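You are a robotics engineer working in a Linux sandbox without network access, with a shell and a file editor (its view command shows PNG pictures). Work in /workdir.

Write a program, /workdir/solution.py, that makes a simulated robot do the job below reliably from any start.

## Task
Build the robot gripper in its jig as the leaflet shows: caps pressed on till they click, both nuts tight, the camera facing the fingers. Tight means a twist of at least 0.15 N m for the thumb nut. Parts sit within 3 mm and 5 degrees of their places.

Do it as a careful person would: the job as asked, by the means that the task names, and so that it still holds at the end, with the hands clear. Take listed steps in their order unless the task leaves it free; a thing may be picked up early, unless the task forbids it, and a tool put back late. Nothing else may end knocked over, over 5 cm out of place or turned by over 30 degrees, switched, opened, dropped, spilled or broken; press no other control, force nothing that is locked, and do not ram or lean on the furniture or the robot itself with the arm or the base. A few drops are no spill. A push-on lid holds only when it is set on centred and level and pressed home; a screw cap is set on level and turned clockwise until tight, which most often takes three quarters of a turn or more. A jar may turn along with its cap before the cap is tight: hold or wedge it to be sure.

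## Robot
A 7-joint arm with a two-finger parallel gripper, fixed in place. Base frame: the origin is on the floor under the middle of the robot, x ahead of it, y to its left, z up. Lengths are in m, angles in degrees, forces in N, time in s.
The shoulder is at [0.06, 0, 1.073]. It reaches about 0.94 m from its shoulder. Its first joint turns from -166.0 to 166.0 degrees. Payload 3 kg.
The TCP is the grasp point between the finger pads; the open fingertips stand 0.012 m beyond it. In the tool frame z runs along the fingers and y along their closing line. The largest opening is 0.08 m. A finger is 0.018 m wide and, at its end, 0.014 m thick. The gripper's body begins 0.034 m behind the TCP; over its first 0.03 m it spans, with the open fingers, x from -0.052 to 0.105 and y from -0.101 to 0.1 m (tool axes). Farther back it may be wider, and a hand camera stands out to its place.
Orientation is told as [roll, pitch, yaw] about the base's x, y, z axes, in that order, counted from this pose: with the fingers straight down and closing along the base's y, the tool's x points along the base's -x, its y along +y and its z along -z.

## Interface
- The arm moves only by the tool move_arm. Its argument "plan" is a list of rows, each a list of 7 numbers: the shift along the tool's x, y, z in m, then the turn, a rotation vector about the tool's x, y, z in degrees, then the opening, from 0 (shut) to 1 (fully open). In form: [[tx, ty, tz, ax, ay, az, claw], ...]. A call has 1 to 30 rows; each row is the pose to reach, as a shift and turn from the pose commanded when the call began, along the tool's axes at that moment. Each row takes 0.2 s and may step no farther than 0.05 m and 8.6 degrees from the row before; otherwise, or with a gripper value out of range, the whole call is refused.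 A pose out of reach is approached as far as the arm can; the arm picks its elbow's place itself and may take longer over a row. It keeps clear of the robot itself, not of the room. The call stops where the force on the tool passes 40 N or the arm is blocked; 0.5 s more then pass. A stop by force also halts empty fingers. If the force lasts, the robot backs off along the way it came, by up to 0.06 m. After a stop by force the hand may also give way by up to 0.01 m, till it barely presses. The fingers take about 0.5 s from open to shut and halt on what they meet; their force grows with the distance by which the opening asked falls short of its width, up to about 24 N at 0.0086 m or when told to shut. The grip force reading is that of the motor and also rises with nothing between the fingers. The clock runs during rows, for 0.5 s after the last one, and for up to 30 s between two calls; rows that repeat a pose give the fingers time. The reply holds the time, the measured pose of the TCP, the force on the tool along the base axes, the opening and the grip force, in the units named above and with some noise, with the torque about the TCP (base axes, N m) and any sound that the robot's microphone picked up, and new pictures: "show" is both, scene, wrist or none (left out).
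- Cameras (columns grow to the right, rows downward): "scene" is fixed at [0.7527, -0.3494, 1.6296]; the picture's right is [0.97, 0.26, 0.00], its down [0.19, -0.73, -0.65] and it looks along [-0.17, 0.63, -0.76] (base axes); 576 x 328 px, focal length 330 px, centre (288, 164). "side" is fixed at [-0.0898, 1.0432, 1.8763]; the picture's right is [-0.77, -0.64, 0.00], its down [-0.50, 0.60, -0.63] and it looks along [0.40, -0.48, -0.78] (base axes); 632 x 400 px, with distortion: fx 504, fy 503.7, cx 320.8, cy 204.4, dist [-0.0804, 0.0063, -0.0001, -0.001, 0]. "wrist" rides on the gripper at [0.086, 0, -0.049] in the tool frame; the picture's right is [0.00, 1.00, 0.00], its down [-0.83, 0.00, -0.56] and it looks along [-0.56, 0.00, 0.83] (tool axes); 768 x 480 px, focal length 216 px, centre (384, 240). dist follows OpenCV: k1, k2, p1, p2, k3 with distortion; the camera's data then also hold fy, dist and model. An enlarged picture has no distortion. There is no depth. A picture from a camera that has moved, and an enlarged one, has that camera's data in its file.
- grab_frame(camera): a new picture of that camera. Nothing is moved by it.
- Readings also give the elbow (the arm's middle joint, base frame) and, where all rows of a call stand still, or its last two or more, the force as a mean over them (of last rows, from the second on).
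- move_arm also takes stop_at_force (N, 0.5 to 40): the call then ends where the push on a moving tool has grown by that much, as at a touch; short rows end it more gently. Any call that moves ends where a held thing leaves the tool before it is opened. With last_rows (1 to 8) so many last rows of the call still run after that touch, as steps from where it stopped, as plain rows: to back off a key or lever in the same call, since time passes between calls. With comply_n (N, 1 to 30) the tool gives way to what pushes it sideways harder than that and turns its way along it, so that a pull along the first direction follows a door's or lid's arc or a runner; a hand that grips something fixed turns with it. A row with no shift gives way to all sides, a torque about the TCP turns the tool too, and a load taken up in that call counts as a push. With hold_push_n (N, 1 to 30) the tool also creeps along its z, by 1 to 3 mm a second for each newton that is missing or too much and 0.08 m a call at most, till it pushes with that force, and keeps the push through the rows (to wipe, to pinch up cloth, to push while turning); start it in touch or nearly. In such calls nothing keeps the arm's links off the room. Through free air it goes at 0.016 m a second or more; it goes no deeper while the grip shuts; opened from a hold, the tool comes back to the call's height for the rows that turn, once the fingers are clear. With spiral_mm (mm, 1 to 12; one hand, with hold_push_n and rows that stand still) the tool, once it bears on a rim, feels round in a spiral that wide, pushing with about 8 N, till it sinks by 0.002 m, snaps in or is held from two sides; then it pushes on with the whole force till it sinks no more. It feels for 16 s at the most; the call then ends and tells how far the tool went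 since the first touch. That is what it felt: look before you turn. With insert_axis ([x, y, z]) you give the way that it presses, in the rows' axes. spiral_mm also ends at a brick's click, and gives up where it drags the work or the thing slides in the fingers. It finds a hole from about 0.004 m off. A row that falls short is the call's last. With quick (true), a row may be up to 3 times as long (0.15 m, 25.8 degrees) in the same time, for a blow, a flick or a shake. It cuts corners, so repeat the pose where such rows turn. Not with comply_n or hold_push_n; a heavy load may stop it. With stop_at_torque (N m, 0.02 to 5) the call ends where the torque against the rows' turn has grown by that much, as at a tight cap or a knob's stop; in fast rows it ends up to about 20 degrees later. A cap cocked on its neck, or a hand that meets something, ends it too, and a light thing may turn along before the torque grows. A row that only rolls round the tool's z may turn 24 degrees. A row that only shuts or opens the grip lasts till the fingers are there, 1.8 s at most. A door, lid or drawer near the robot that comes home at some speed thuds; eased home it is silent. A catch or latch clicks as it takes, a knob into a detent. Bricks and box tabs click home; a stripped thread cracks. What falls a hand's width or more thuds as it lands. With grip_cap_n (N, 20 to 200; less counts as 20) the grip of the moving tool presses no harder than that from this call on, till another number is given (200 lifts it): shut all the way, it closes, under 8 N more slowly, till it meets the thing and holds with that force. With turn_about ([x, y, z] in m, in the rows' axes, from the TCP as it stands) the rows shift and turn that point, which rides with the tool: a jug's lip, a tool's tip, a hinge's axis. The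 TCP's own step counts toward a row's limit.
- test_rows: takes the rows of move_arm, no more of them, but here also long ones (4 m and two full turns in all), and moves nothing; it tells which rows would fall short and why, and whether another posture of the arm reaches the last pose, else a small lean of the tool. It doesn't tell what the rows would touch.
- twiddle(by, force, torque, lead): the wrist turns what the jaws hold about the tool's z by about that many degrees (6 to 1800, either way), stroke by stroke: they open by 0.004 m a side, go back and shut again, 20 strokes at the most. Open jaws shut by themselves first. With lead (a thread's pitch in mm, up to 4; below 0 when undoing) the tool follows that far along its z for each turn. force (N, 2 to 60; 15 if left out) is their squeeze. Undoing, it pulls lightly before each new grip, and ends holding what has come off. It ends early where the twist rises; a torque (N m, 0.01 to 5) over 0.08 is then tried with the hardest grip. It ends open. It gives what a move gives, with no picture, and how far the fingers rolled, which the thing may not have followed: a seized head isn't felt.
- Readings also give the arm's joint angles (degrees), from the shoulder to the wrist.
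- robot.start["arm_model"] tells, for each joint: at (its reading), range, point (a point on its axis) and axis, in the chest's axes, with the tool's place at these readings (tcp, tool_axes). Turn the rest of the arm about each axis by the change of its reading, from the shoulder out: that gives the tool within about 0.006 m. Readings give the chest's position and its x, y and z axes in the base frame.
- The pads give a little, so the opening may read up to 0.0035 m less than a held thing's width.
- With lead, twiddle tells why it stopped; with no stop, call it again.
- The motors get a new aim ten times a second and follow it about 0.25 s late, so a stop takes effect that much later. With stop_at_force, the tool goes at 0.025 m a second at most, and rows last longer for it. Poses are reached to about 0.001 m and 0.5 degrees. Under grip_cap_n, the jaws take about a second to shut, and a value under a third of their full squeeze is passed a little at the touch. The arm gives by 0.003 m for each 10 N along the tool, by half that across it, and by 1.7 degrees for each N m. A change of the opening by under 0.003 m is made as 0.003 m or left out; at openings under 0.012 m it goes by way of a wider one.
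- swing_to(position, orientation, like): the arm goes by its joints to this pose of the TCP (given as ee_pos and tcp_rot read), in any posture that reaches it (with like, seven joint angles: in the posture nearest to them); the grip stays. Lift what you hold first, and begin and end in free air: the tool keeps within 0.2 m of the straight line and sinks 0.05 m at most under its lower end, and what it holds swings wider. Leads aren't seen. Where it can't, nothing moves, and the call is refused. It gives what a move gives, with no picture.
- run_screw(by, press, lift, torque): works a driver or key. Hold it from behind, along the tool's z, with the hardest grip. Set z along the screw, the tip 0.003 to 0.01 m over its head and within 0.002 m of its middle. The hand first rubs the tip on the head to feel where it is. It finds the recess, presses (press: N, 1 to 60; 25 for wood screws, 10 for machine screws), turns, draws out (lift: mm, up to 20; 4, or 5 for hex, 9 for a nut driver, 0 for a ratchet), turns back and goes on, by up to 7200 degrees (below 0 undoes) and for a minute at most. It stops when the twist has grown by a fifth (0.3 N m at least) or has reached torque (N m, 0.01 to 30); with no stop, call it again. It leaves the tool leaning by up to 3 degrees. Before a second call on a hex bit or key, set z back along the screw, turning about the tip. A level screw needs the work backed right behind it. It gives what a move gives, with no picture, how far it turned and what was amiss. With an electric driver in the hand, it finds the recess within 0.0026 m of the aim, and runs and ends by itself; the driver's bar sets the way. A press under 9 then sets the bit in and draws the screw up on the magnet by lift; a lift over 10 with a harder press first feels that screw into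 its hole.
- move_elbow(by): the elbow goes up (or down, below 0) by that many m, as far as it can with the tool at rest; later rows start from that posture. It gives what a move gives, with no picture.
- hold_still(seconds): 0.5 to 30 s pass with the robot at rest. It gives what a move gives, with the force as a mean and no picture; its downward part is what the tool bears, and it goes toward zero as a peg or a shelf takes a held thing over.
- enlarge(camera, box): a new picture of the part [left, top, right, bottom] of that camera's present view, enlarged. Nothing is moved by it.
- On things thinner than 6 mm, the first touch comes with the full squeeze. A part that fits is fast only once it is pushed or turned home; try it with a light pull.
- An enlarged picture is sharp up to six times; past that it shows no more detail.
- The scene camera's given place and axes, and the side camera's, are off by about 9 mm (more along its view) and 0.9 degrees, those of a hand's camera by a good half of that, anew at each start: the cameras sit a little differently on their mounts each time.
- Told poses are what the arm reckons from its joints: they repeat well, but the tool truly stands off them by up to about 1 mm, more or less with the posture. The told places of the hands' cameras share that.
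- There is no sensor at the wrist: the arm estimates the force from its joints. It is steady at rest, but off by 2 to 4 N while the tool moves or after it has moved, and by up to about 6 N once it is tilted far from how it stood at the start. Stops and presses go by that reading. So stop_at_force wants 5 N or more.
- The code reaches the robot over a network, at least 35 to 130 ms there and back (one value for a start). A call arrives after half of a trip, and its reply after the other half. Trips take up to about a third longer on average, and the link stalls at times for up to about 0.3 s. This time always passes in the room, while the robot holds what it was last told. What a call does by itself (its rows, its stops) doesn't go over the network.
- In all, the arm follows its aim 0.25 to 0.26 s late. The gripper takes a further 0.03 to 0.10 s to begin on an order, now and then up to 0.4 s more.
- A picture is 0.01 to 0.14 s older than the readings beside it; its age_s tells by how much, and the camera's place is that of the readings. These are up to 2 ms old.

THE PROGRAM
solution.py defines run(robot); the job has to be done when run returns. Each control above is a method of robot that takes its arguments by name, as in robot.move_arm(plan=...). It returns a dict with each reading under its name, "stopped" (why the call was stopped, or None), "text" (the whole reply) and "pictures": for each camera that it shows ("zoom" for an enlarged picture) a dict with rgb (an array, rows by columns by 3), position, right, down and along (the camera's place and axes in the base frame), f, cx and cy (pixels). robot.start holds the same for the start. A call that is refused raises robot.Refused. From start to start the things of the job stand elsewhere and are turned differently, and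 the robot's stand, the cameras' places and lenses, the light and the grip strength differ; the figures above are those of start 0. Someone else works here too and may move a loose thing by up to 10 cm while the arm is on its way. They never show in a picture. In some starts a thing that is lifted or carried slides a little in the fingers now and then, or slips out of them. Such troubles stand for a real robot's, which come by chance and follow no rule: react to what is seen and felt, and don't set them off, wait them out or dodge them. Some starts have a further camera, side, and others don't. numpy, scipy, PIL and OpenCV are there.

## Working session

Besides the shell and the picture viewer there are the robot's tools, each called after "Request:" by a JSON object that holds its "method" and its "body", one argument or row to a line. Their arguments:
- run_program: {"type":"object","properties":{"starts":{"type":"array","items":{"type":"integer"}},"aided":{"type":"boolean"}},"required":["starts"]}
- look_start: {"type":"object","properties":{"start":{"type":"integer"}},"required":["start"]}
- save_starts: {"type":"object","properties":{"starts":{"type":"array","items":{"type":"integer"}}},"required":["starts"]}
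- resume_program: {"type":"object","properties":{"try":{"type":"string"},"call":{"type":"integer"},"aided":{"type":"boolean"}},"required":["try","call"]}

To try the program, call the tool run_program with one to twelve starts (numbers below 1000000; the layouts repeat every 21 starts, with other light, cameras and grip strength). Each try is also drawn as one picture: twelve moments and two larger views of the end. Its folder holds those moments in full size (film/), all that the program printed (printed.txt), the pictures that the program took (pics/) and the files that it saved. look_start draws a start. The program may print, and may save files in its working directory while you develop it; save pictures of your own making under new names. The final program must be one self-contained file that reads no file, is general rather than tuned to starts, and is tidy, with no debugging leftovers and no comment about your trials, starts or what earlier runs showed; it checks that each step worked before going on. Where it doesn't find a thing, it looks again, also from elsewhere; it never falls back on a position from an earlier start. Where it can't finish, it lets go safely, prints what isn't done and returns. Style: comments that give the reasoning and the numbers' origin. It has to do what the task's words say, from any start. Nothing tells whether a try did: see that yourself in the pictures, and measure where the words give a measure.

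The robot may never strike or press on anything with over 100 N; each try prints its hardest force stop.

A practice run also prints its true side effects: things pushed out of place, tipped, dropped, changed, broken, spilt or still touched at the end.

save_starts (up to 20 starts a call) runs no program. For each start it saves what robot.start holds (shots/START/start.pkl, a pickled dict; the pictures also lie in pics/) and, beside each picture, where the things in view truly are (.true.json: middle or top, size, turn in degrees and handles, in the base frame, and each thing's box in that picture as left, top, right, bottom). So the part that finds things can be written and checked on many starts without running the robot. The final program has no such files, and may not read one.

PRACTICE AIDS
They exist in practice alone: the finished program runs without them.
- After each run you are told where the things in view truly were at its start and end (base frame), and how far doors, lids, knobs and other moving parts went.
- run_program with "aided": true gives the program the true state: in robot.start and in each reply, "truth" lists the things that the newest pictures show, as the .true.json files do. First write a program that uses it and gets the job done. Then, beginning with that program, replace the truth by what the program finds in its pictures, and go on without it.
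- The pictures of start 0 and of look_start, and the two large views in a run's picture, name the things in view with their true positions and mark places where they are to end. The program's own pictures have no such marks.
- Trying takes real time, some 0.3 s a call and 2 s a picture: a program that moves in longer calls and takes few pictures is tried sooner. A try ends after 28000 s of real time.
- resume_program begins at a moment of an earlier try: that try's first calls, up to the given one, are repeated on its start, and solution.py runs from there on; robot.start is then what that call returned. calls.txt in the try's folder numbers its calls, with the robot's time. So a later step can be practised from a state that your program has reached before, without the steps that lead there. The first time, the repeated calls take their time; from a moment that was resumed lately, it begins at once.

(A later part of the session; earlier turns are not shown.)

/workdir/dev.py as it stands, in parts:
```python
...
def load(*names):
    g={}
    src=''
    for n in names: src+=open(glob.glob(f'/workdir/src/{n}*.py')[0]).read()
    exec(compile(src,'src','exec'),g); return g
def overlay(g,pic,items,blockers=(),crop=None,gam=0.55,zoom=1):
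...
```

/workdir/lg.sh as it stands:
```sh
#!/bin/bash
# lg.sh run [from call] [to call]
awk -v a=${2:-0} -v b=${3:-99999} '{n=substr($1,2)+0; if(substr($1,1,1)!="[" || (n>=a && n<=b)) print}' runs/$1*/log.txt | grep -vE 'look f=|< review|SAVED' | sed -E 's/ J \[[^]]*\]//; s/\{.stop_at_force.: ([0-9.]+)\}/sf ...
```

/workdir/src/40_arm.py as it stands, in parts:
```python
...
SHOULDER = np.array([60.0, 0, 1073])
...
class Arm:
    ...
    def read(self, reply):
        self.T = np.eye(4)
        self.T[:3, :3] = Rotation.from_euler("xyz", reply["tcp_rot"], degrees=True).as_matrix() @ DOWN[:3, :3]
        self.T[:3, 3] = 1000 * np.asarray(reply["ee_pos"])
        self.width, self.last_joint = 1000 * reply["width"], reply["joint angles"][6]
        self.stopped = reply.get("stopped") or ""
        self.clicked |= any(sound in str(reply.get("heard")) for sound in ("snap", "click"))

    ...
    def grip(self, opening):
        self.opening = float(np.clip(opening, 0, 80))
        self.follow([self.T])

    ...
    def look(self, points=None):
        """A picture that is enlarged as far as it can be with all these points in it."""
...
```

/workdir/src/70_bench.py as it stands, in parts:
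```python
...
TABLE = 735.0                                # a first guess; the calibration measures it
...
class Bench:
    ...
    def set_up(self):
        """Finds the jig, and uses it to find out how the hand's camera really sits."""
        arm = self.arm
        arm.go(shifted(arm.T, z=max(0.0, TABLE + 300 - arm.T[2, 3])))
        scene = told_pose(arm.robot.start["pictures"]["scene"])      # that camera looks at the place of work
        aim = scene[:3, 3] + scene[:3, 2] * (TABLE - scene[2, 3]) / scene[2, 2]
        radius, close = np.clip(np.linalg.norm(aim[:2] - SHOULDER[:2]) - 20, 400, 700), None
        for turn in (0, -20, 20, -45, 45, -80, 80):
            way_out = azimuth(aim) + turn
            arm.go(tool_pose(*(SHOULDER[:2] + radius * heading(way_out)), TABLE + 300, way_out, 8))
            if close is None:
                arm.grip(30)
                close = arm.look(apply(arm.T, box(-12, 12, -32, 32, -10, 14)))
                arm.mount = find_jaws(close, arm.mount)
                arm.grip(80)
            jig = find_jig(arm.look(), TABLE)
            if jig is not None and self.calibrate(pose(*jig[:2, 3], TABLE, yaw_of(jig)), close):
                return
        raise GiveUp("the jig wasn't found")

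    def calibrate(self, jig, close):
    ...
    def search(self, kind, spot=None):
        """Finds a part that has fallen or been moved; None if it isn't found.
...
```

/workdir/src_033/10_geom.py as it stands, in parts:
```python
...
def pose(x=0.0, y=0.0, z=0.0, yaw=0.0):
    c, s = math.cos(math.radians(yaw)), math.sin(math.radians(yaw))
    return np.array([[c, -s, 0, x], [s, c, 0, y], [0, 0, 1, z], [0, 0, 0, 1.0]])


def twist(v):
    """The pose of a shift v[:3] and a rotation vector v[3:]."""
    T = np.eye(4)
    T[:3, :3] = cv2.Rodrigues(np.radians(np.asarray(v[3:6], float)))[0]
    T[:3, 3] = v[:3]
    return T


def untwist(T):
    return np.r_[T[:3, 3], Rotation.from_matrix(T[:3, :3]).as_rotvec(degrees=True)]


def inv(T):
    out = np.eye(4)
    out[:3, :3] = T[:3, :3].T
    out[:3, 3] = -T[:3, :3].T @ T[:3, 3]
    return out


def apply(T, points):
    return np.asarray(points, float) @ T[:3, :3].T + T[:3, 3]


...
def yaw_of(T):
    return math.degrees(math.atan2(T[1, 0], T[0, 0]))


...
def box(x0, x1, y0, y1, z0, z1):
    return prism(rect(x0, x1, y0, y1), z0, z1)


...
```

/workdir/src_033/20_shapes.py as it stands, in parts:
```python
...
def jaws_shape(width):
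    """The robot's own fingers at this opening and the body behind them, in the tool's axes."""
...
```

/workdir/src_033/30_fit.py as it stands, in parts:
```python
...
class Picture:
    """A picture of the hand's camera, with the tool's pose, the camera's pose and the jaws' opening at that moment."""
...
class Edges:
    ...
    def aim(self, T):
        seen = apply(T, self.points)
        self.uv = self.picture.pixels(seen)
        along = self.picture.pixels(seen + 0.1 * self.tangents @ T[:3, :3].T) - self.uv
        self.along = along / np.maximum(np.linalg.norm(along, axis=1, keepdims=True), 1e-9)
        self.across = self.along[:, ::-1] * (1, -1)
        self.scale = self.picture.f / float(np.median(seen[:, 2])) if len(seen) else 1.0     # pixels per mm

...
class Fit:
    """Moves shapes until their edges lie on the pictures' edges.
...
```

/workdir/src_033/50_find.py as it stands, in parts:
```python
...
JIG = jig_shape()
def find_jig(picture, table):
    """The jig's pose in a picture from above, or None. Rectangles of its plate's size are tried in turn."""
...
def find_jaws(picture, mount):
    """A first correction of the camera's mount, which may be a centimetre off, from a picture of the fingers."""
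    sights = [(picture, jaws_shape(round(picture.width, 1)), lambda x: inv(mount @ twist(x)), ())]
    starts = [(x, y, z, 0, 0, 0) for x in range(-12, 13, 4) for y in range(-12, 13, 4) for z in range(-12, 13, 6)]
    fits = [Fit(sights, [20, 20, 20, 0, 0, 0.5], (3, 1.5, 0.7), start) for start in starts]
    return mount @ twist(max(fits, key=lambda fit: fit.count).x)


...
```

```bash
cd /workdir; cat src/50_find.py; W=200 ./lg.sh 036_start48 | cut -c1-160 | head -70; ls runs/036_start48 runs/036_start48/pics | tr '\n' ' '
```

```text
# ---------------------------------------------------------------- finding things

JIG = jig_shape()


def find_jig(picture, table):
    """The jig's pose in a picture from above, or None. Rectangles of its plate's size are tried in turn."""
    step, half = 2.0, 300
    centre = picture.on_level(picture.cx, 0.7 * picture.cy, table)[:2]
    (x0, y0, _), (x1, y1, top) = JIG.solids[0].min(0), JIG.solids[0].max(0)
    w, h = round((x1 - x0) / 2 / step), round((y1 - y0) / 2 / step)
    axis = (np.arange(2 * half) - half) * step
    uv = picture.project(level(np.stack(np.meshgrid(axis, axis), -1).reshape(-1, 2) + centre, table + top))
    plan = np.c_[sample(picture.blurred(1), uv).mean(1), picture.inside(uv)].reshape(2 * half, -1, 2)
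    guesses = []
    for yaw in range(0, 180, 3):
        turned = cv2.warpAffine(plan, cv2.getRotationMatrix2D((half, half), yaw, 1), plan.shape[:2])
        slopes = np.array([cv2.Sobel(turned[..., 0], -1, *order) for order in ((1, 0), (0, 1))])
        slopes *= turned[..., 1] / (np.hypot(*slopes) + 0.04)
        long, short = (np.sqrt(cv2.dilate(np.abs(cv2.blur(s * np.abs(s), size)), np.ones((3, 3))))
                       for s, size in zip(slopes, ((1, 2 * h), (2 * w, 1))))
        score = sum(np.roll(long, s * w, 1) + np.roll(short, s * h, 0) for s in (-1, 1))
        for _ in range(4):
            v, u = np.unravel_index(score.argmax(), score.shape)
            guesses.append((score[v, u], pose(*centre, table, yaw) @ pose(axis[u], axis[v])))
            score[max(v - 8, 0):v + 9, max(u - 8, 0):u + 9] = 0
    view, best = inv(picture.camera), (0.6, None)        # the jig itself gets 0.7 or more, other things up to 0.55
    for _, plate in sorted(guesses, key=lambda guess: -guess[0])[:20]:
        for flip in (0, 180):
            T = plate @ pose(yaw=flip) @ pose(0, -(y0 + y1) / 2)
            fit = Fit([(picture, JIG, lambda x: view @ T @ twist(x), ())], [8, 8, 10, 0.5, 0.5, 4], (6, 4, 2.5, 1.5))
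            if fit.support > best[0] and fit.count > 200:
                best = fit.support, T @ twist(fit.x)
    return best[1]


def find_jaws(picture, mount):
    """A first correction of the camera's mount, which may be a centimetre off, from a picture of the fingers."""
    sights = [(picture, jaws_shape(round(picture.width, 1)), lambda x: inv(mount @ twist(x)), ())]
    starts = [(x, y, z, 0, 0, 0) for x in range(-12, 13, 4) for y in range(-12, 13, 4) for z in range(-12, 13, 6)]
    fits = [Fit(sights, [20, 20, 20, 0, 0, 0.5], (3, 1.5, 0.7), start) for start in starts]
    return mount @ twist(max(fits, key=lambda fit: fit.count).x)


def calibrate(mount, jig, views, close):
    """The camera's mount and the jig's pose that agree with views of the jig and a close one of the fingers."""
    def seen(k):                             # each view also gets an error of the arm's own, x[10 + 6 k:]
        back = inv(views[k].tool) @ jig
        return lambda x: inv(twist(x[10 + 6 * k:16 + 6 * k]) @ mount @ twist(x[:6])) @ back @ pose(*x[6:10])

    sights = [(view, JIG, seen(k), [(view.jaws[0], inv(mount))]) for k, view in enumerate(views)]
    sights.append((close, jaws_shape(round(close.width, 1)), lambda x: inv(mount @ twist(x[:6])), ()))
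    spread = [2, 2, 2, 0.7, 0.7, 0.7, 5, 5, 8, 1] + [0.3, 0.3, 0.3, 0.06, 0.06, 0.06] * len(views)
    fit = Fit(sights, spread, (5, 4, 3, 2, 1.2, 0.7, 0.45, 0.45))
    return mount @ twist(fit.x[:6]), jig @ pose(*fit.x[6:10]), fit.support


[1 1] mv 3 t1 [ 71. 420.5 1035.2] [-0.1 0. 0. ] F [0.4 0.7 0.3] w80.1 g0 
[2 3] mv 12 t4 [ 468.4 503.4 1034.6] [-0.1 8. 51.1] F [ 0.6 0.2 -0.4] w80.1 g0 
[3 4] mv 1 t5 [ 468.2 503.5 1034.6] [-0.1 8. 51.1] F [ 0.6 0.1 -0.4] w30.1 g0 
[5 8] mv 1 t8 [ 468.2 503.5 1034.6] [-0.1 8. 51.1] F [ 0.7 0.2 -0.4] w80.1 g0 
[7 15] mv 14 t12 [464. 465.6 870.2] [ 0. 0.1 -30. ] F [0.2 1.8 1. ] w80.1 g0 
[9 19] mv 14 t16 [461. 479.4 869.7] [-0.1 0. 54.7] F [-0.2 0.3 1.2] w80.1 g0 
[11 22] mv 14 t19 [448.4 476.7 870.5] [ 0. -0.1 140.1] F [-0.3 2. -0.5] w80.1 g0 
[13 26] mv 13 t22 [447.9 464.4 869.8] [ 0.1 0.2 -140.1] F [0.7 0.7 1. ] w80.1 g0 
[15 28] mv 6 t24 [ 448.9 464.4 1034.8] [ 0. 0.1 -140.2] F [0.5 1.4 0.7] w80.1 g0 
[16 32] mv 22 t30 [ 584.8 358.4 1035. ] [ 3.7 5.6 65.6] F [-0.6 0.9 0.8] w80.1 g0 
[17 34] mv 7 t32 [ 615.4 332.4 1034.2] [ 0.1 7.8 31.2] F [-1.9 1.8 -0.4] w80.1 g0 
[19 39] mv 13 t36 [ 271. 611.7 1036.2] [ 0.3 8. 71. ] F [0.2 0. 0.3] w80.1 g0 
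[21 45] mv 18 t41 [ 705.4 66.8 1037. ] [0. 7.9 6. ] F [ 0.1 0.3 -1.9] w80.1 g0 
[23 52] mv 22 t47 [ -7.6 644.8 1032.8] [ 0.1 8.1 95.9] F [-0.2 1.1 1.1] w80.1 g0 
[24 53] mv 1 t48 [ -6.1 644.8 1035.4] [ 0.2 8.1 95.8] F [-0.3 0.3 0.6] w80.1 g0 
[26 62] mv 22 t54 [ 488.2 -100.2 1036. ] [ 0.3 5.3 -13.2] F [0.8 1.5 0.7] w80.1 g0 
[27 64] mv 8 t57 [ 625.3 -314. 1036.4] [ -0.1 7.8 -28.9] F [0.5 1. 0.1] w80.1 g0 
[29 70] mv 22 t61 [ 245. -2.5 1035.7] [-0.2 2.3 -1.2] F [0.2 0.5 1.3] w80.1 g0 {'out of reach, approached as far as the arm can': "row 12 (row 12: the arm would
[30 72] > withdraw
[31 74] mv 4 t64 [ 245.2 -3.8 1055.4] [-0.2 2.3 -1.2] F [0.7 1.2 0.3] w80.1 g0 
[31 74] < withdraw -> None
runs/036_start48: calls.txt film film.png log.txt p004.pkl p006.pkl p008.pkl p010.pkl p012.pkl p014.pkl p018.pkl p020.pkl p022.pkl p025.pkl p028.pkl p030.pkl pics printed.txt solution.py  runs/036_start48/pics: 000_scene.json 000_scene.png 000_side.json 000_side.png 000_wrist.json 000_wrist.png 005_zoom.json 005_zoom.png 007_zoom.json 007_zoom.png 010_zoom.json 010_zoom.png 012_zoom.json 012_zoom.png 015_zoom.json 015_zoom.png 017_zoom.json 017_zoom.png 023_zoom.json 023_zoom.png 026_zoom.json 026_zoom.png 029_zoom.json 029_zoom.png 033_zoom.json 033_zoom.png 037_zoom.json 037_zoom.png 040_zoom.json 040_zoom.png 
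```

```bash
cd /workdir && cat dev.py; cat src/30_fit.py; P=runs/036_start48/pics; python mont.py v/a.png 3 520 $P/005_zoom.png $P/007_zoom.png $P/010_zoom.png $P/012_zoom.png $P/015_zoom.png $P/017_zoom.png $P/023_zoom.png $P/026_zoom.png $P/000_scene.png
```

```text
import sys,pickle,glob,json,time
import numpy as np
np.set_printoptions(suppress=True,linewidth=200,precision=2)
def load(*names):
    g={}
    src=''
    for n in names: src+=open(glob.glob(f'/workdir/src/{n}*.py')[0]).read()
    exec(compile(src,'src','exec'),g); return g
def overlay(g,pic,items,blockers=(),crop=None,gam=0.55,zoom=1):
    import cv2
    im=(255*(pic.rgb[...,::-1]/255.)**gam).astype(np.uint8).copy()
    if zoom!=1: im=cv2.resize(im,None,fx=zoom,fy=zoom,interpolation=cv2.INTER_CUBIC)
    inv=g['inv']; C=inv(pic.camera)
    for k,(shape,T) in enumerate(items):
        bl=[(s,C@U) for s,U in list(blockers)+[it for j,it in enumerate(items) if j!=k]]
        e=g['Edges'](pic,shape,C@T,bl,most=3000)
        for (u,v),o in zip(e.uv,e.outline):
            u,v=int(round((u+.5)*zoom-.5)),int(round((v+.5)*zoom-.5))
            if 0<=u<im.shape[1] and 0<=v<im.shape[0]: im[v,u]=(0,0,255) if o else (255,0,255)
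    return im
# ---------------------------------------------------------------- fitting shapes to pictures

class Picture:
    """A picture of the hand's camera, with the tool's pose, the camera's pose and the jaws' opening at that moment."""

    def __init__(self, data, tool, mount, width):
        self.rgb, self.f, self.cx, self.cy = data["rgb"], data["f"], data["cx"] - 0.5, data["cy"] - 0.5
        self.tool, self.camera, self.width = tool, tool @ mount, width
        self.size = np.array(self.rgb.shape[1::-1])
        self.jaws = jaws_shape(round(width)), tool
        self._blurred = {}

    def blockers(self, things):
        """These things, each a shape and its pose, and the robot's own fingers, in the camera's axes."""
        return [(shape, inv(self.camera) @ T) for shape, T in things + [self.jaws]]

    def blurred(self, sigma):
        """The picture with its shadows lifted (black parts have edges too) and blurred by about sigma pixels."""
        step = max(0, round(2 * math.log2(max(sigma, 0.1))))
        if step not in self._blurred:
            lifted = np.sqrt((self.rgb.astype(np.float32) + 8) / 263)
            self._blurred[step] = cv2.GaussianBlur(lifted, (0, 0), 0.9 * 2 ** (step / 2))
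        return self._blurred[step]

    def pixels(self, seen):
        """Where points given in the camera's axes lie in the picture."""
        return seen[..., :2] * (self.f / np.maximum(seen[..., 2:], 1.0)) + (self.cx, self.cy)

    def project(self, points):
        return self.pixels(apply(inv(self.camera), points))

    def on_level(self, u, v, z):
        """Where the rays through these pixels meet the height z."""
        rays = np.stack([u - self.cx, v - self.cy, self.f + 0 * u], -1) @ self.camera[:3, :3].T
        return self.camera[:3, 3] + rays * (z - self.camera[2, 3]) / np.minimum(rays[..., 2:], -1.0)

    def inside(self, uv, margin=0.0):
        return ((uv >= margin) & (uv <= self.size - 1 - margin)).all(-1)


def sample(image, uv):
    """The image's colours at an array of positions."""
    flat = uv.reshape(-1, 2).astype(np.float32)
    grid = np.r_[flat, np.zeros((-len(flat) % 1024, 2), np.float32)].reshape(-1, 1024, 2)
    out = cv2.remap(image, grid, None, cv2.INTER_LINEAR, borderMode=cv2.BORDER_REPLICATE)
    return out.reshape(grid.shape[0] * 1024, -1)[:len(flat)].reshape(*uv.shape[:-1], -1)


class Edges:
    """The edge samples of a shape that a picture should show. T and the blockers' poses are in the camera's axes."""

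    def __init__(self, picture, shape, T, blockers=(), most=700):
        eye = inv(T)[:3, 3]
        view = eye - shape.points
        view /= np.linalg.norm(view, axis=1, keepdims=True)
        a, b = (shape.n1 * view).sum(1), (shape.n2 * view).sum(1)
        i = np.flatnonzero(np.where(shape.sharp, np.maximum(a, b) > 0.05, a * b < 0))
        seen = apply(T, shape.points[i])
        i = i[(seen[:, 2] > 20) & picture.inside(picture.pixels(seen), 4)]
        i = i[~shape.hides(eye, shape.points[i], -0.03)]
        for other, U in blockers:
            back = inv(U)
            i = i[~other.hides(back[:3, 3], apply(back @ T, shape.points[i]), 0.3)]
        if len(i) > most:
            i = i[np.linspace(0, len(i) - 1, most).astype(int)]
        self.picture, self.T, self.points = picture, T, shape.points[i]
        self.outline = (a * b < 0)[i] & ~shape.crease[i]
        self.tangents = shape.tangents[i]
        self.aim(T)

    def aim(self, T):
        seen = apply(T, self.points)
        self.uv = self.picture.pixels(seen)
        along = self.picture.pixels(seen + 0.1 * self.tangents @ T[:3, :3].T) - self.uv
        self.along = along / np.maximum(np.linalg.norm(along, axis=1, keepdims=True), 1e-9)
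        self.across = self.along[:, ::-1] * (1, -1)
        self.scale = self.picture.f / float(np.median(seen[:, 2])) if len(seen) else 1.0     # pixels per mm

    def match(self, reach):
        """Look across each sample, up to reach mm, for the nearest clear step in colour."""
        span = max(reach * self.scale, 2.5)
        step = max(span / 10, 0.8)
        n = int(span / step) + 2
        offsets = np.arange(-n, n + 1) * step
        line = self.uv[:, None] + offsets[:, None] * self.across[:, None]
        image = self.picture.blurred(step * 0.8)
        profile = sum(sample(image, line + side * 1.8 * step * self.along[:, None]) for side in (-1, 0, 1)) / 3
        slope = np.linalg.norm(profile[:, 2:] - profile[:, :-2], axis=2)
        mid, rows = slope[:, 1:-1], np.arange(len(slope))
        floor = max(0.008, 2.0 * float(np.percentile(slope, 25)))
        peak = (mid >= slope[:, :-2]) & (mid > slope[:, 2:]) & (mid > floor)
        score = peak * np.sqrt(mid) * np.exp(-0.7 * (offsets[2:-2] / span) ** 2)
        k = score.argmax(1)
        left, top, right = slope[rows, k], slope[rows, k + 1], slope[rows, k + 2]
        shift = offsets[k + 2] + step * np.clip(0.5 * (right - left) / np.maximum(2 * top - left - right, 1e-9), -1, 1)
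        self.found = self.uv + shift[:, None] * self.across
        self.weight = peak[rows, k] * np.clip(top / (floor + 0.04), 0, 1) * np.where(self.outline, 1.0, 0.5)

    def misses(self, T):
        """By how many mm each sample misses the step that was found for it."""
        return ((self.picture.pixels(apply(T, self.points)) - self.found) * self.across).sum(1) / self.scale


class Fit:
    """Moves shapes until their edges lie on the pictures' edges.

    sights: (picture, shape, place, blockers), where place(x) is the shape's pose in the camera's axes.
    spread: how far each of the unknowns x may be from zero. reaches: the search widths in mm, wide to narrow.
    Results: x; support, the share of the outline that was found where it should be; share and count, the same
    for all edges; merit, their product, by which to choose between fits that show different amounts of a shape.
    """

    def __init__(self, sights, spread, reaches=(2.0, 1.2, 0.7, 0.45), start=None):
        spread = np.asarray(spread, float)
        free = np.flatnonzero(spread > 0)
        x = np.zeros(len(spread)) if start is None else np.array(start, float)
        prior = np.diag(1 / spread[free] ** 2)
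        normal, self.support, self.share, self.count, self.merit = prior, 0.0, 0.0, 0, 0.0
        every = [None] * len(sights)
        for reach in reaches:
            for k, (picture, shape, place, blockers) in enumerate(sights):
                T = place(x)
                if every[k] is None or np.abs(untwist(inv(every[k].T) @ T)).max() > 1.5:
                    every[k] = Edges(picture, shape, T, blockers)
                every[k].aim(T)
            self.seen = [(edges, sight[2]) for edges, sight in zip(every, sights) if len(edges.points) > 5]
            if not self.seen:
                break
            for edges, _ in self.seen:
                edges.match(reach)
            weight = np.concatenate([edges.weight for edges, _ in self.seen])
            width = np.concatenate([np.full(len(edges.points), max(reach / 3, 0.7 / edges.scale))
                                    for edges, _ in self.seen])
            base = self._misses(x)
            slopes = np.stack([(self._misses(x + 0.01 * np.eye(len(x))[k]) - base) / 0.01 for k in free], 1)
            move = np.zeros(len(free))
            for _ in range(6):
                # Neighbouring samples err alike, so each counts as only a part of a measurement.
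                w = 0.3 * weight / width ** 2 / (1 + ((base + slopes @ move) / width) ** 2) ** 2
                normal = slopes.T @ (w[:, None] * slopes) + prior
                move = -np.linalg.solve(normal, slopes.T @ (w * base) + prior @ x[free])
            x[free] += move
            outline = np.concatenate([edges.outline for edges, _ in self.seen])
            hit = (weight > 0) & (np.abs(self._misses(x)) < np.maximum(0.3, 1.4 * width))
            self.support = float(hit[outline].sum() / max(outline.sum(), 1))
            self.share, self.count, self.merit = float(hit.mean()), int(hit.sum()), hit.mean() * hit.sum()
        self.x, self.error = x, np.zeros(len(x))
        self.error[free] = np.sqrt(np.diag(np.linalg.inv(normal)))

    def _misses(self, x):
        return np.concatenate([edges.misses(place(x)) for edges, place in self.seen])
```

View /workdir/v/a.png

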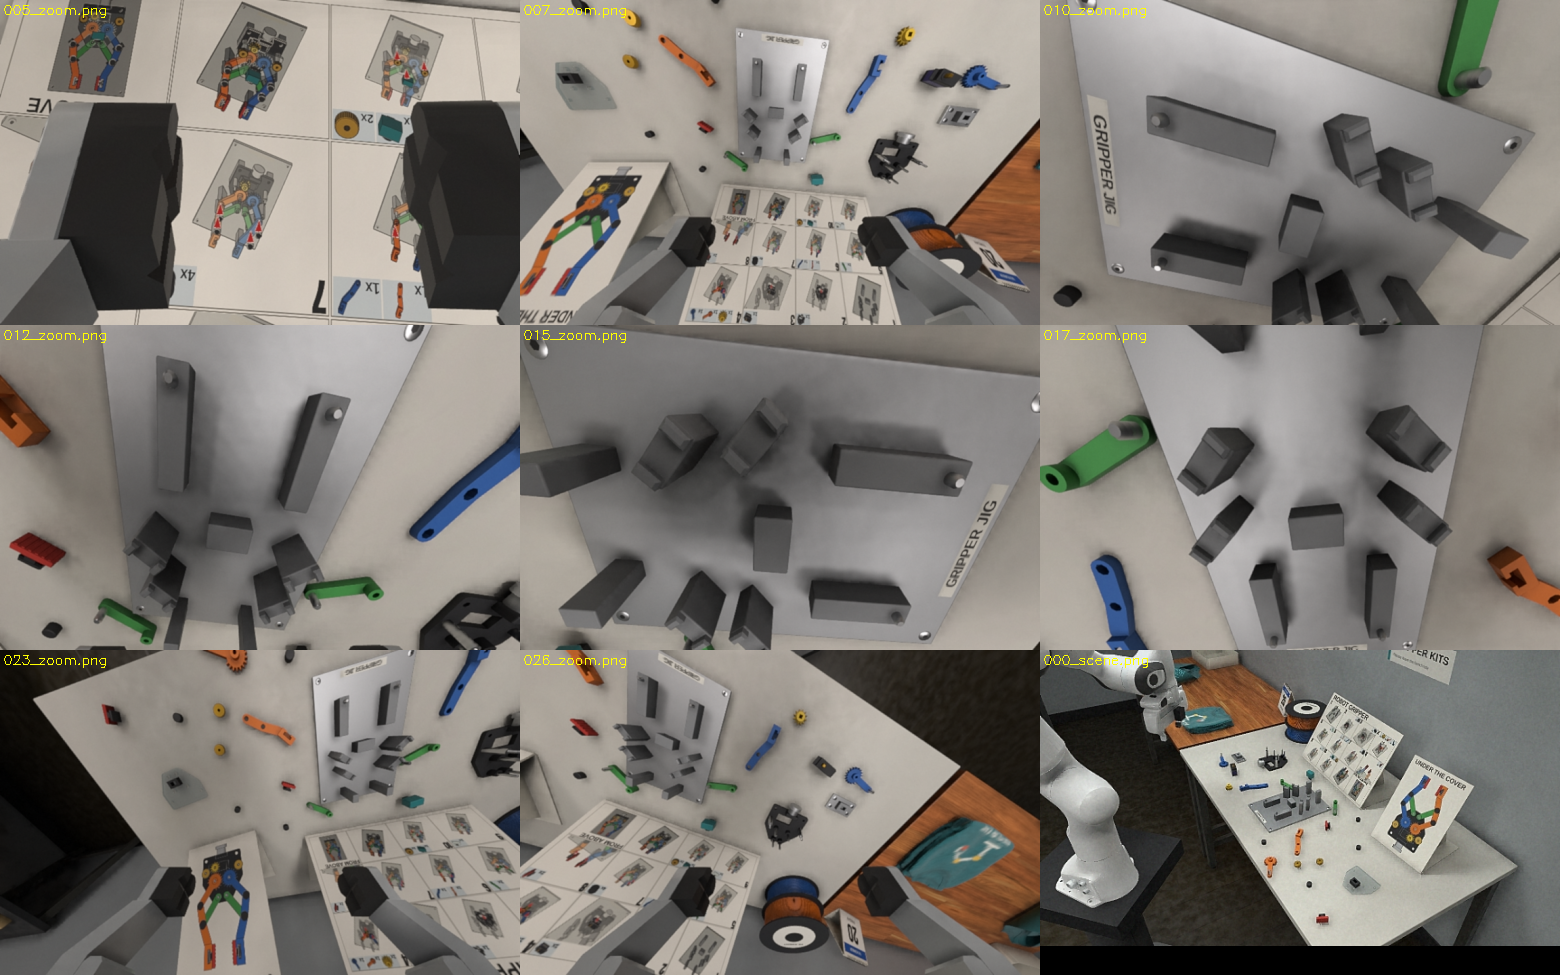

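```bash
cd /workdir && cat > t38.py <<'EOF'
"""replay of set_up"""
from dev import *
import cv2
g=load('00','10','20','30','40','50','55','57','60','65','70'); globals().update({k:v for k,v in g.items() if not k.startswith('__')})
def P(run,n,mount=None):
    d,tool,m,w,st=pickle.load(open(f'runs/{run}/p{n:03d}.pkl','rb')); d=dict(d,rgb=cv2.imdecode(d['rgb'],1))
    return Picture(d,tool,m if mount is None else mount,w),st
if __name__=='__main__':
    run=sys.argv[1]; close,st=P(run,4); told=st['told']; m=find_jaws(close,told); print('jaws',untwist(inv(told)@m))
    sights=[(close,jaws_shape(round(close.width,1)),lambda x:inv(told@twist(x)),())]
    starts=[(x,y,z,0,0,0) for x in range(-12,13,4) for y in range(-12,13,4) for z in range(-12,13,6)]
    fits=sorted((Fit(sights,[20,20,20,0,0,.5],(3,1.5,.7),s) for s in starts),key=lambda f:-f.count)
    for f in fits[:30:3]: print(f.count,'%.2f %.2f'%(f.support,f.share),f.x)
    j=find_jig(P(run,6,m)[0],TABLE); print(j[:3,3],yaw_of(j))
    mm,jj,s=calibrate(m,pose(*j[:2,3],TABLE,yaw_of(j)),[P(run,n,m)[0] for n in (8,10,12,14)],close); print(untwist(inv(told)@mm),jj[:3,3],yaw_of(jj),s)
    cv2.imwrite('v/a.png',np.hstack([overlay(g,P(run,4,m)[0],[(jaws_shape(30.),close.tool)]),overlay(g,P(run,6,m)[0],[(JIG,j)])]))
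EOF
python t38.py 036_start48; grep -ah "mount" runs/034_*/log.txt runs/036_*/log.txt | sed 's/.*jig/jig/'
```

```text
jaws [-3.86 12.98  6.64  0.   -0.   -0.02]
122 0.37 0.44 [-3.86 12.98  6.64  0.    0.   -0.02]
112 0.27 0.33 [-9.    7.26 -7.34  0.    0.   -0.1 ]
106 0.27 0.32 [ 3.84  7.61 -5.85  0.    0.   -0.12]
105 0.34 0.33 [ 7.01 11.44  0.88  0.    0.   -0.06]
103 0.24 0.32 [-10.67   8.39 -12.24   0.     0.     0.18]
102 0.33 0.38 [ 8.43 12.93  6.91  0.    0.   -0.08]
100 0.30 0.29 [ 0.71  3.43 -8.68  0.    0.   -0.19]
99 0.23 0.35 [ -8.33 -14.22 -16.25   0.     0.     0.07]
97 0.47 0.35 [ 3.94 -6.33 -2.07  0.    0.   -0.06]
95 0.25 0.27 [ -8.64   7.93 -13.12   0.     0.    -0.06]
[441.57 456.48 750.85] -44.70555958817288
[-3.79 12.49  6.48 -0.29 -0.13 -0.1 ] [441.39 455.97 737.34] -44.69746296356887 0.3504804974561899
jig [477.62 420.58 735.07 -45.1 ] mount [-0.39  2.93 -1.2   0.34  0.17 -0.04]
jig [548.16 349.72 735.17 -45.04] mount [ 1.   -4.2   2.85 -0.12 -0.25  0.17]
jig [441.9  456.09 735.22 -45.17] mount [-0.76 -0.68 -0.87 -0.11  0.56 -0.26]
jig [370.33 456.45 734.89 -45.16] mount [8.77 7.6  0.26 0.09 0.39 0.58]
jig [441.78 456.11 735.15 -45.04] mount [ 2.39  1.12  0.77 -0.53 -0.16 -0.04]
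jig [476.53 420.77 734.46 -45.15] mount [-3.99  0.05  5.65 -0.31 -0.23 -0.09]
jig [512.84 456.15 735.6  -44.93] mount [ 0.87  1.86 -2.68  0.12  0.07 -0.42]
jig [442.4  455.6  735.23 -45.13] mount [-2.36 -1.19 -3.71  0.   -0.1   0.32]
jig [477.23 420.57 735.04 -44.99] mount [  0.81   1.3  -10.2   -0.    -0.45  -0.36]
jig [406.7  420.72 735.8  -45.12] mount [ 1.51  0.3   5.66 -0.01  0.05  0.1 ]
jig [548.57 349.78 735.18 -44.85] mount [-2.05 -2.21  0.19 -0.34  0.37  0.02]
jig [443.1  455.75 736.19 -44.98] mount [-3.01  0.82 -0.64  0.26 -0.11 -0.05]
jig [477.17 420.32 734.27 -45.22] mount [-1.87 -0.25  6.92  0.22  0.22  0.18]
jig [477.5  420.75 734.99 -44.95] mount [ 2.36  2.83 -5.26  0.11 -0.52 -0.26]
jig [406.01 420.13 735.17 -45.25] mount [-2.76 -3.54  8.67 -0.32 -0.12  0.22]
jig [548.36 349.19 734.61 -45.24] mount [ 1.18  0.03  1.28 -0.54  0.31  0.05]
jig [371.15 456.23 735.16 -44.92] mount [ 2.01  4.03 -3.8   0.11 -0.41  0.  ]
jig [584.71 -90.09 734.86 -90.09] mount [ 0.39  1.19 -5.48  0.08  0.    0.42]
jig [512.32 173.12 735.1  -44.97] mount [-0.14  5.77 -2.92  0.13  0.1  -0.04]
```

View /workdir/v/a.png

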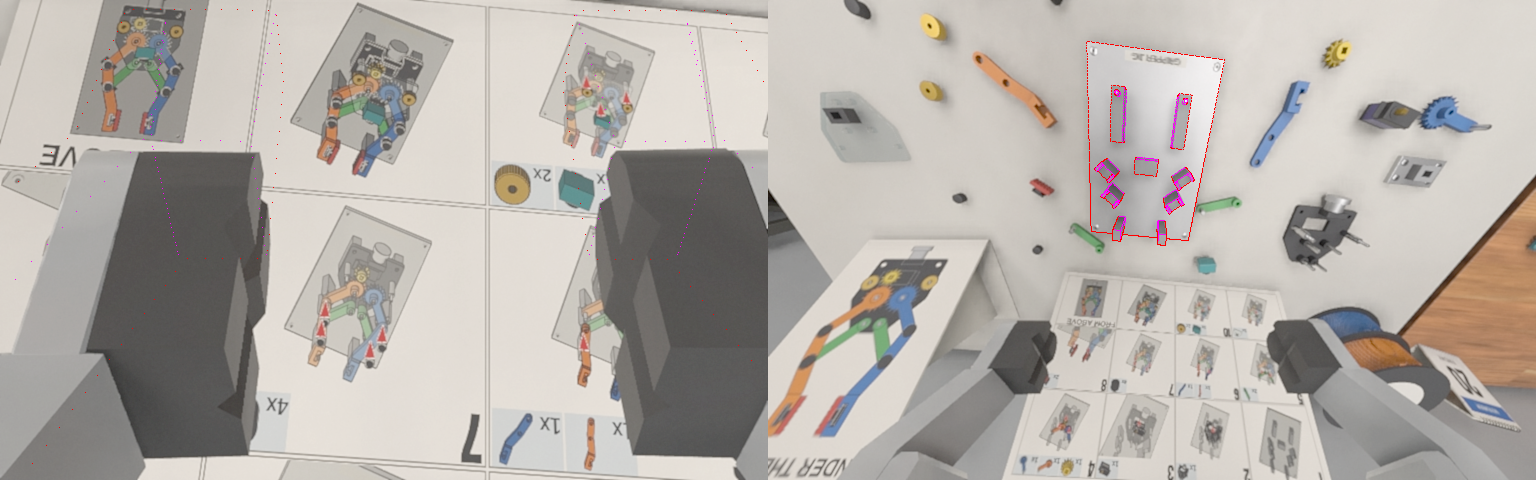

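```bash
cd /workdir && grep -n "def jaws_shape" -A22 src/20_shapes.py; cat > t39.py <<'EOF'
from t38 import *
run=sys.argv[1]; close,st=P(run,4); told=st['told']
sights=[(close,jaws_shape(round(close.width,1)),lambda x:inv(told@twist(x)),())]
t=time.process_time()
starts=[(x,y,z,0,0,0) for x in range(-20,21,4) for y in range(-24,25,4) for z in range(-24,25,6)]
fits=sorted((Fit(sights,[20,20,20,0,0,.5],(3,1.5,.7),s) for s in starts),key=lambda f:-f.merit)
for f in fits[:30:3]: print(f.count,'%.2f %.2f'%(f.support,f.share),f.x)
print(time.process_time()-t)
EOF
python t39.py 036_start48; python t39.py 034_start28
```

```text
141:def jaws_shape(width):
142-    """The robot's own fingers at this opening and the body behind them, in the tool's axes."""
143-    tip = [np.r_[level(rect(-8.75, 8.75, 0, 8.15), -5.45), level(rect(-5.75, 5.75, 0, 10.9), 12)],
144-           np.r_[level(rect(-9.85, 9.85, 8.15, 14.2), -5.45), level(rect(-5.8, 5.8, 10.9, 14.95), 12)],
145-           np.r_[level(rect(-9.85, 9.85, 8.15, 14.2), -5.45), level(rect(-10.15, 10.15, 19.2, 27.9), -26)]]
146-    return Shape([(colour, (points + (0, width / 2, 0)) * (1, side, 1))
147-                  for side in (-1, 1) for colour, points in zip(("black", "grey", "grey"), tip)]
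148-                 + [("grey", box(-20, 20, -100, 100, -60, -34.3))])
149-
150-
158 0.82 0.75 [-4.14  3.82 19.91  0.    0.    0.2 ]
156 0.82 0.74 [-4.14  3.82 19.9   0.    0.    0.2 ]
128 0.37 0.36 [  2.62   7.92 -17.13   0.     0.    -0.17]
108 0.31 0.40 [ 11.56  11.52 -24.79   0.     0.     0.25]
120 0.31 0.35 [  1.15   7.53 -23.88   0.     0.     0.15]
79 0.54 0.52 [14.86 22.03  8.79  0.    0.    0.09]
105 0.34 0.38 [ 3.94 11.65  3.94  0.    0.    0.03]
116 0.19 0.34 [ 12.05   5.86 -20.79   0.     0.     0.22]
102 0.33 0.38 [ 8.43 12.93  6.91  0.    0.   -0.08]
107 0.37 0.35 [-11.29   8.72  -2.81   0.     0.     0.12]
5.429993738
222 0.87 0.76 [9.35 7.73 0.91 0.   0.   0.52]
218 0.89 0.77 [9.36 7.73 0.91 0.   0.   0.52]
130 0.33 0.40 [-0.29 10.71 -2.18  0.    0.   -0.02]
133 0.39 0.36 [  4.27   1.33 -22.41   0.     0.     0.09]
119 0.36 0.37 [ 16.01   3.19 -19.5    0.     0.    -0.28]
102 0.35 0.42 [ 3.43 15.69 16.48  0.    0.    0.  ]
116 0.20 0.36 [ 16.57   0.87 -17.19   0.     0.     0.05]
114 0.33 0.35 [ 16.     3.68 -13.93   0.     0.     0.21]
95 0.52 0.41 [ 0.68 13.94 24.7   0.    0.    0.11]
89 0.34 0.43 [-11.07  16.01   5.33   0.     0.    -0.08]
5.694479252
```

```bash
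cd /workdir && python - <<'EOF'
def rep(p,a,b):
    s=open(p).read(); assert s.count(a)==1,(p,a); open(p,'w').write(s.replace(a,b))
p='src/50_find.py'; s=open(p).read()
a=s.index('def find_jaws'); b=s.index('def calibrate')
s=s[:a]+'''def find_jaws(picture, mount):
    """A first correction of the camera's mount from a picture of the fingers, or None. Small shifts are tried first.

    The mount is off by some 5 mm, more along the view; the search goes five times as far.
    """
    sights = [(picture, jaws_shape(round(picture.width, 1)), lambda x: inv(mount @ twist(x)), ())]
    for shift in sorted(np.mgrid[-21:22:3, -21:22:3, -36:37:4].reshape(3, -1).T, key=np.linalg.norm):
        fit = Fit(sights, [20, 20, 20, 0, 0, 0.5], (3, 1.5, 0.7, 0.7), [*shift, 0, 0, 0])
        if fit.support > 0.7 and fit.count > 100:        # the fingers get 0.8 or more, lines behind them up to 0.55
            return mount @ twist(fit.x)
    return None


'''+s[b:]
open(p,'w').write(s)
EOF
cat > t40.py <<'EOF'
from t38 import *
import re,os
for run in sorted(os.listdir('runs')):
    if run<'026' or not os.path.exists(f'runs/{run}/p004.pkl'): continue
    close,st=P(run,4); told=st['told']; t=time.process_time(); m=find_jaws(close,told)
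    l=re.search(r'mount \[(.*)\]',open(f'runs/{run}/log.txt',errors='replace').read())
    x=untwist(inv(told)@m) if m is not None else None
    f=m is not None and Fit([(close,jaws_shape(round(close.width,1)),lambda x:inv(m@twist(x)),())],[20,20,20,0,0,.5],(1.5,.7))
    print(run,x[:3] if x is not None else None,l and x is not None and (x-np.array(l[1].split(),float))[:3],f and '%.2f %d'%(f.support,f.count),f and f.x[:3],'%.1fs'%(time.process_time()-t))
EOF
python t40.py
```

```text
026_start0 [-2.84  2.96  0.9 ] [ 0.59  0.57 -0.  ] 0.83 216 [-0.   -0.   -0.01] 0.1s
026_start1 [-3.58 -4.59 13.84] [-0.49 -0.14  0.08] 0.85 147 [0.04 0.01 0.02] 1.1s
026_start3 [ 6.75 -0.29  3.52] [-0.53  0.17  0.1 ] 0.87 214 [-0.01  0.    0.01] 0.2s
026_start4 [-3.28  4.   -2.15] [-0.29 -0.07  0.32] 0.94 233 [-0.01 -0.   -0.  ] 0.0s
027_start0 [-2.85  2.94  0.89] [ 0.61  0.57 -0.  ] 0.87 220 [ 0.  0. -0.] 0.0s
027_start3 [ 6.74 -0.29  3.53] [-0.56  0.19  0.06] 0.90 215 [-0.01  0.    0.01] 0.2s
027_start4 [-3.28  4.   -2.14] [-0.26 -0.11  0.33] 0.94 234 [-0.01 -0.01 -0.01] 0.0s
027_start8 [ 2.98  1.18 11.1 ] [0.35 0.45 0.49] 0.91 201 [ 0.04  0.   -0.01] 0.2s
028_start5 [-4.14  0.6   3.76] [-0.06  0.29  0.35] 0.94 219 [ 0.03 -0.   -0.  ] 0.0s
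030_start1 [-3.59 -4.6  13.83] [-0.52 -0.15  0.09] 0.85 145 [0.04 0.01 0.02] 1.0s
030_start10 [4.48 2.88 6.28] [0.93 0.12 0.09] 0.91 212 [0.02 0.01 0.01] 0.1s
030_start11 [ 2.02 -3.12  1.54] [-0.74  0.82 -0.25] 0.90 213 [-0.06 -0.    0.  ] 0.1s
030_start12 [ 0.66 -0.74  0.28] [-0.36 -0.    0.25] 0.94 222 [-0.01  0.    0.01] 0.0s
030_start13 [-1.56 -1.75 10.55] [-0.3  -0.18  0.21] 0.92 202 [-0.  0.  0.] 0.2s
030_start14 [ 4.9  -3.19 -7.81] [-0.53  0.32  1.71] 0.94 236 [ 0.7  -0.61 -1.5 ] 0.1s
030_start2 [-0.69 -1.86  2.64] [-0.51  0.    0.2 ] 0.90 217 [-0.01  0.    0.  ] 0.0s
030_start5 [-4.14  0.6   3.76] [0.08 0.27 0.32] 0.94 219 [ 0.03 -0.   -0.  ] 0.0s
030_start6 [-2.79  2.75 -0.48] [0.32 0.   0.23] 0.88 225 [ 0.04 -0.   -0.  ] 0.0s
030_start7 [ 0.37  1.03 -0.08] [-0.43  0.    0.48] 0.91 217 [-0.03  0.   -0.  ] 0.0s
030_start8 [ 2.97  1.17 11.08] [0.26 0.4  0.43] 0.92 202 [0.04 0.01 0.  ] 0.2s
030_start9 [ 1.82 -6.65  6.78] [-0.15  0.09  0.25] 0.89 189 [ 0.1  -0.01  0.01] 0.3s
031_start15 [0.85 3.66 6.29] [-0.3   0.42  0.06] 0.89 218 [-0.01 -0.   -0.  ] 0.0s
031_start16 [-3.02  3.04 -5.05] [-0.33  0.1   0.44] 0.87 232 [-0.08 -0.04 -0.11] 0.1s
031_start18 [ 5.24 -4.78 -0.14] [-0.22 -0.29  0.32] 0.92 213 [ 0.02  0.   -0.01] 0.1s
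031_start19 [-0.53  8.58  0.22] [-0.26 -0.6   0.35] 0.87 224 [-0.03  0.    0.  ] 0.2s
031_start21 [ 5.23 -6.52 -0.19] [0.37 0.31 0.44] 0.95 213 [0.05 0.01 0.  ] 0.3s
031_start22 [ 0.61 -0.38  1.28] [ 0.33 -0.3   0.36] 0.91 227 [ 0.02 -0.   -0.  ] 0.0s
031_start24 [ 0.66  2.95 -4.18] [-0.35 -0.69  0.48] 0.95 248 [0.02 0.01 0.01] 0.0s
031_start25 [-0.59 -2.25 -1.75] [ 0.13  0.49 -0.17] 0.90 224 [ 0.01 -0.01 -0.01] 0.0s
031_start29 [-3.4   3.62 -9.51] [-1.36  1.   -0.22] 0.76 249 [-0.04 -0.01 -0.03] 0.2s
031_start30 [-4.34  0.03 -0.45] [-0.2   1.12 -0.19] 0.87 218 [-0.01  0.   -0.  ] 0.0s
031_start35 [3.09 0.87 0.09] [-0.76  0.18  0.38] 0.92 222 [ 0.03  0.   -0.  ] 0.1s
031_start38 [ -0.83  -1.76 -10.93] [-0.11 -0.28  0.1 ] 0.92 242 [-0.01  0.    0.  ] 0.0s
034_start23 [-0.06  2.44 -0.86] [ 0.33 -0.49  0.34] 0.90 235 [ 0. -0.  0.] 0.0s
034_start26 [ 0.59 -3.98  2.79] [-0.41  0.22 -0.06] 0.89 218 [0.01 0.   0.01] 0.0s
034_start27 [ 0.27 -0.39 -0.74] [1.03 0.29 0.13] 0.86 224 [-0.01  0.01  0.01] 0.0s
034_start28 [9.35 7.74 0.91] [0.58 0.14 0.65] 0.87 215 [ 0.06 -0.02 -0.06] 1.0s
034_start31 [2.1  1.94 0.34] [-0.29  0.82 -0.43] 0.88 218 [-0.01  0.    0.01] 0.0s
034_start32 [-4.43  0.68  5.77] [-0.44  0.63  0.12] 0.90 218 [-0.03  0.01  0.01] 0.0s
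034_start33 [ 1.05  1.68 -2.55] [ 0.18 -0.18  0.13] 0.92 229 [-0.03 -0.01 -0.01] 0.0s
034_start34 [-2.59 -1.03 -3.44] [-0.23  0.16  0.27] 0.93 229 [0.02 0.   0.01] 0.0s
034_start36 [ -0.07   1.34 -10.11] [-0.88  0.04  0.09] 0.82 230 [-0.04  0.    0.01] 0.1s
034_start37 [1.55 0.5  6.03] [0.04 0.2  0.37] 0.92 212 [0.01 0.   0.01] 0.0s
036_start42 [-1.41 -1.57  0.08] [ 0.64  0.64 -0.11] 0.94 223 [ 0.01 -0.    0.  ] 0.0s
036_start43 [-3.18  0.41 -0.43] [-0.17 -0.41  0.21] 0.87 232 [-0.  0.  0.] 0.0s
036_start44 [-1.62 -0.5   7.23] [ 0.25 -0.25  0.31] 0.90 205 [ 0.01 -0.01 -0.02] 0.1s
036_start45 [ 1.38  2.65 -5.2 ] [-0.98 -0.18  0.06] 0.92 242 [-0.02  0.   -0.  ] 0.1s
036_start46 [-2.99 -0.07  3.  ] [-0.23  3.47 -5.67] 0.69 172 [ 0.07  0.02 -0.03] 0.0s
036_start47 [1.73 1.01 1.17] [ 0.55  0.98 -0.11] 0.90 219 [ 0.01 -0.   -0.  ] 0.0s
036_start48 [-4.15  3.82 19.92] None 0.82 159 [0.03 0.   0.  ] 3.5s
036_start49 [ 1.26  3.92 -3.58] [-0.75 -0.11  0.22] 0.91 230 [-0.01  0.    0.  ] 0.0s
036_start50 [ 0.36  1.14 -5.27] [-0.03 -0.05  0.21] 0.96 242 [ 0.03  0.   -0.  ] 0.0s
036_start51 [ 0.03  5.61 -2.73] [ 0.17 -0.16  0.19] 0.89 235 [-0.  0. -0.] 0.0s
```

```bash
cd /workdir && python - <<'EOF'
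def rep(p,a,b):
    s=open(p).read(); assert s.count(a)==1,(p,a); open(p,'w').write(s.replace(a,b))
p='src/50_find.py'; s=open(p).read()
a=s.index('def find_jaws'); b=s.index('def calibrate')
s=s[:a]+'''def find_jaws(picture, mount):
    """A first correction of the camera's mount from a picture of the fingers; none if they aren't made out.

    The mount is off by some 5 mm, more along the view, and the search goes five times as far.
    """
    sights = [(picture, jaws_shape(round(picture.width, 1)), lambda x: inv(mount @ twist(x)), ())]
    fit = max((Fit(sights, [20, 20, 20, 0, 0, 0.5], (3, 1.5, 0.7), [*shift, 0, 0, 0])
               for shift in np.mgrid[-21:22:3, -21:22:3, -35:36:5].reshape(3, -1).T), key=lambda fit: fit.merit)
    return mount @ twist(fit.x) if fit.support > 0.6 else mount      # they get 0.8, lines behind them up to 0.55


'''+s[b:]
open(p,'w').write(s)
rep('src/70_bench.py',"""        radius, close = np.clip(np.linalg.norm(aim[:2] - SHOULDER[:2]) - 20, 400, 700), None
        for turn in (0, -20, 20, -45, 45, -80, 80):
""","""        radius = np.clip(np.linalg.norm(aim[:2] - SHOULDER[:2]) - 20, 400, 700)
        for turn in (0, -15, 15, 45, 80, 5, -45, -80):
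""")
rep('src/70_bench.py',"""            if close is None:
                arm.grip(30)
                close = arm.look(apply(arm.T, box(-12, 12, -32, 32, -10, 14)))
                arm.mount = find_jaws(close, arm.mount)
                arm.grip(80)
""","""            arm.grip(30)
            close = arm.look(apply(arm.T, box(-14, 14, -36, 36, -12, 16)))
            arm.mount = find_jaws(close, arm.told_mount)
            arm.grip(80)
""")
EOF
sed -i "s/if run<'026' or/if run<'030' or/" t40.py; (timeout 570 python t40.py | awk '{print}' > /tmp/t40.txt; cat /tmp/t40.txt | cut -c1-110)
```

```text
(no output)
```

```bash
cd /workdir && sed -i "s/if run<'030' or/if run not in sys.argv or/; s/'%.1fs'%(time.process_time()-t))/'%.1fs'%(time.process_time()-t),flush=True)/" t40.py; timeout 400 python t40.py 036_start46 036_start48 030_start1 031_start29 034_start36 030_start14 031_start38
```

```text
030_start1 [-3.6  -4.6  13.83] [-0.53 -0.15  0.09] 0.85 145 [0.05 0.01 0.02] 12.3s
030_start14 [ 5.6  -3.8  -9.29] [ 0.17 -0.29  0.23] 0.94 241 [0.03 0.01 0.  ] 11.6s
031_start29 [-3.4   3.62 -9.53] [-1.36  1.   -0.24] 0.76 252 [-0.04 -0.01 -0.  ] 11.2s
031_start38 [ -0.82  -1.76 -10.92] [-0.1  -0.28  0.11] 0.92 242 [-0.01  0.01 -0.  ] 11.7s
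034_start36 [ -0.07   1.34 -10.12] [-0.88  0.04  0.08] 0.82 230 [-0.04  0.    0.01] 11.4s
036_start46 [-3.08 -2.95  8.63] [-0.32  0.59 -0.04] 0.87 203 [0.02 0.01 0.01] 12.5s
036_start48 [-4.15  3.81 19.91] None 0.82 159 [0.03 0.01 0.01] 13.7s
```

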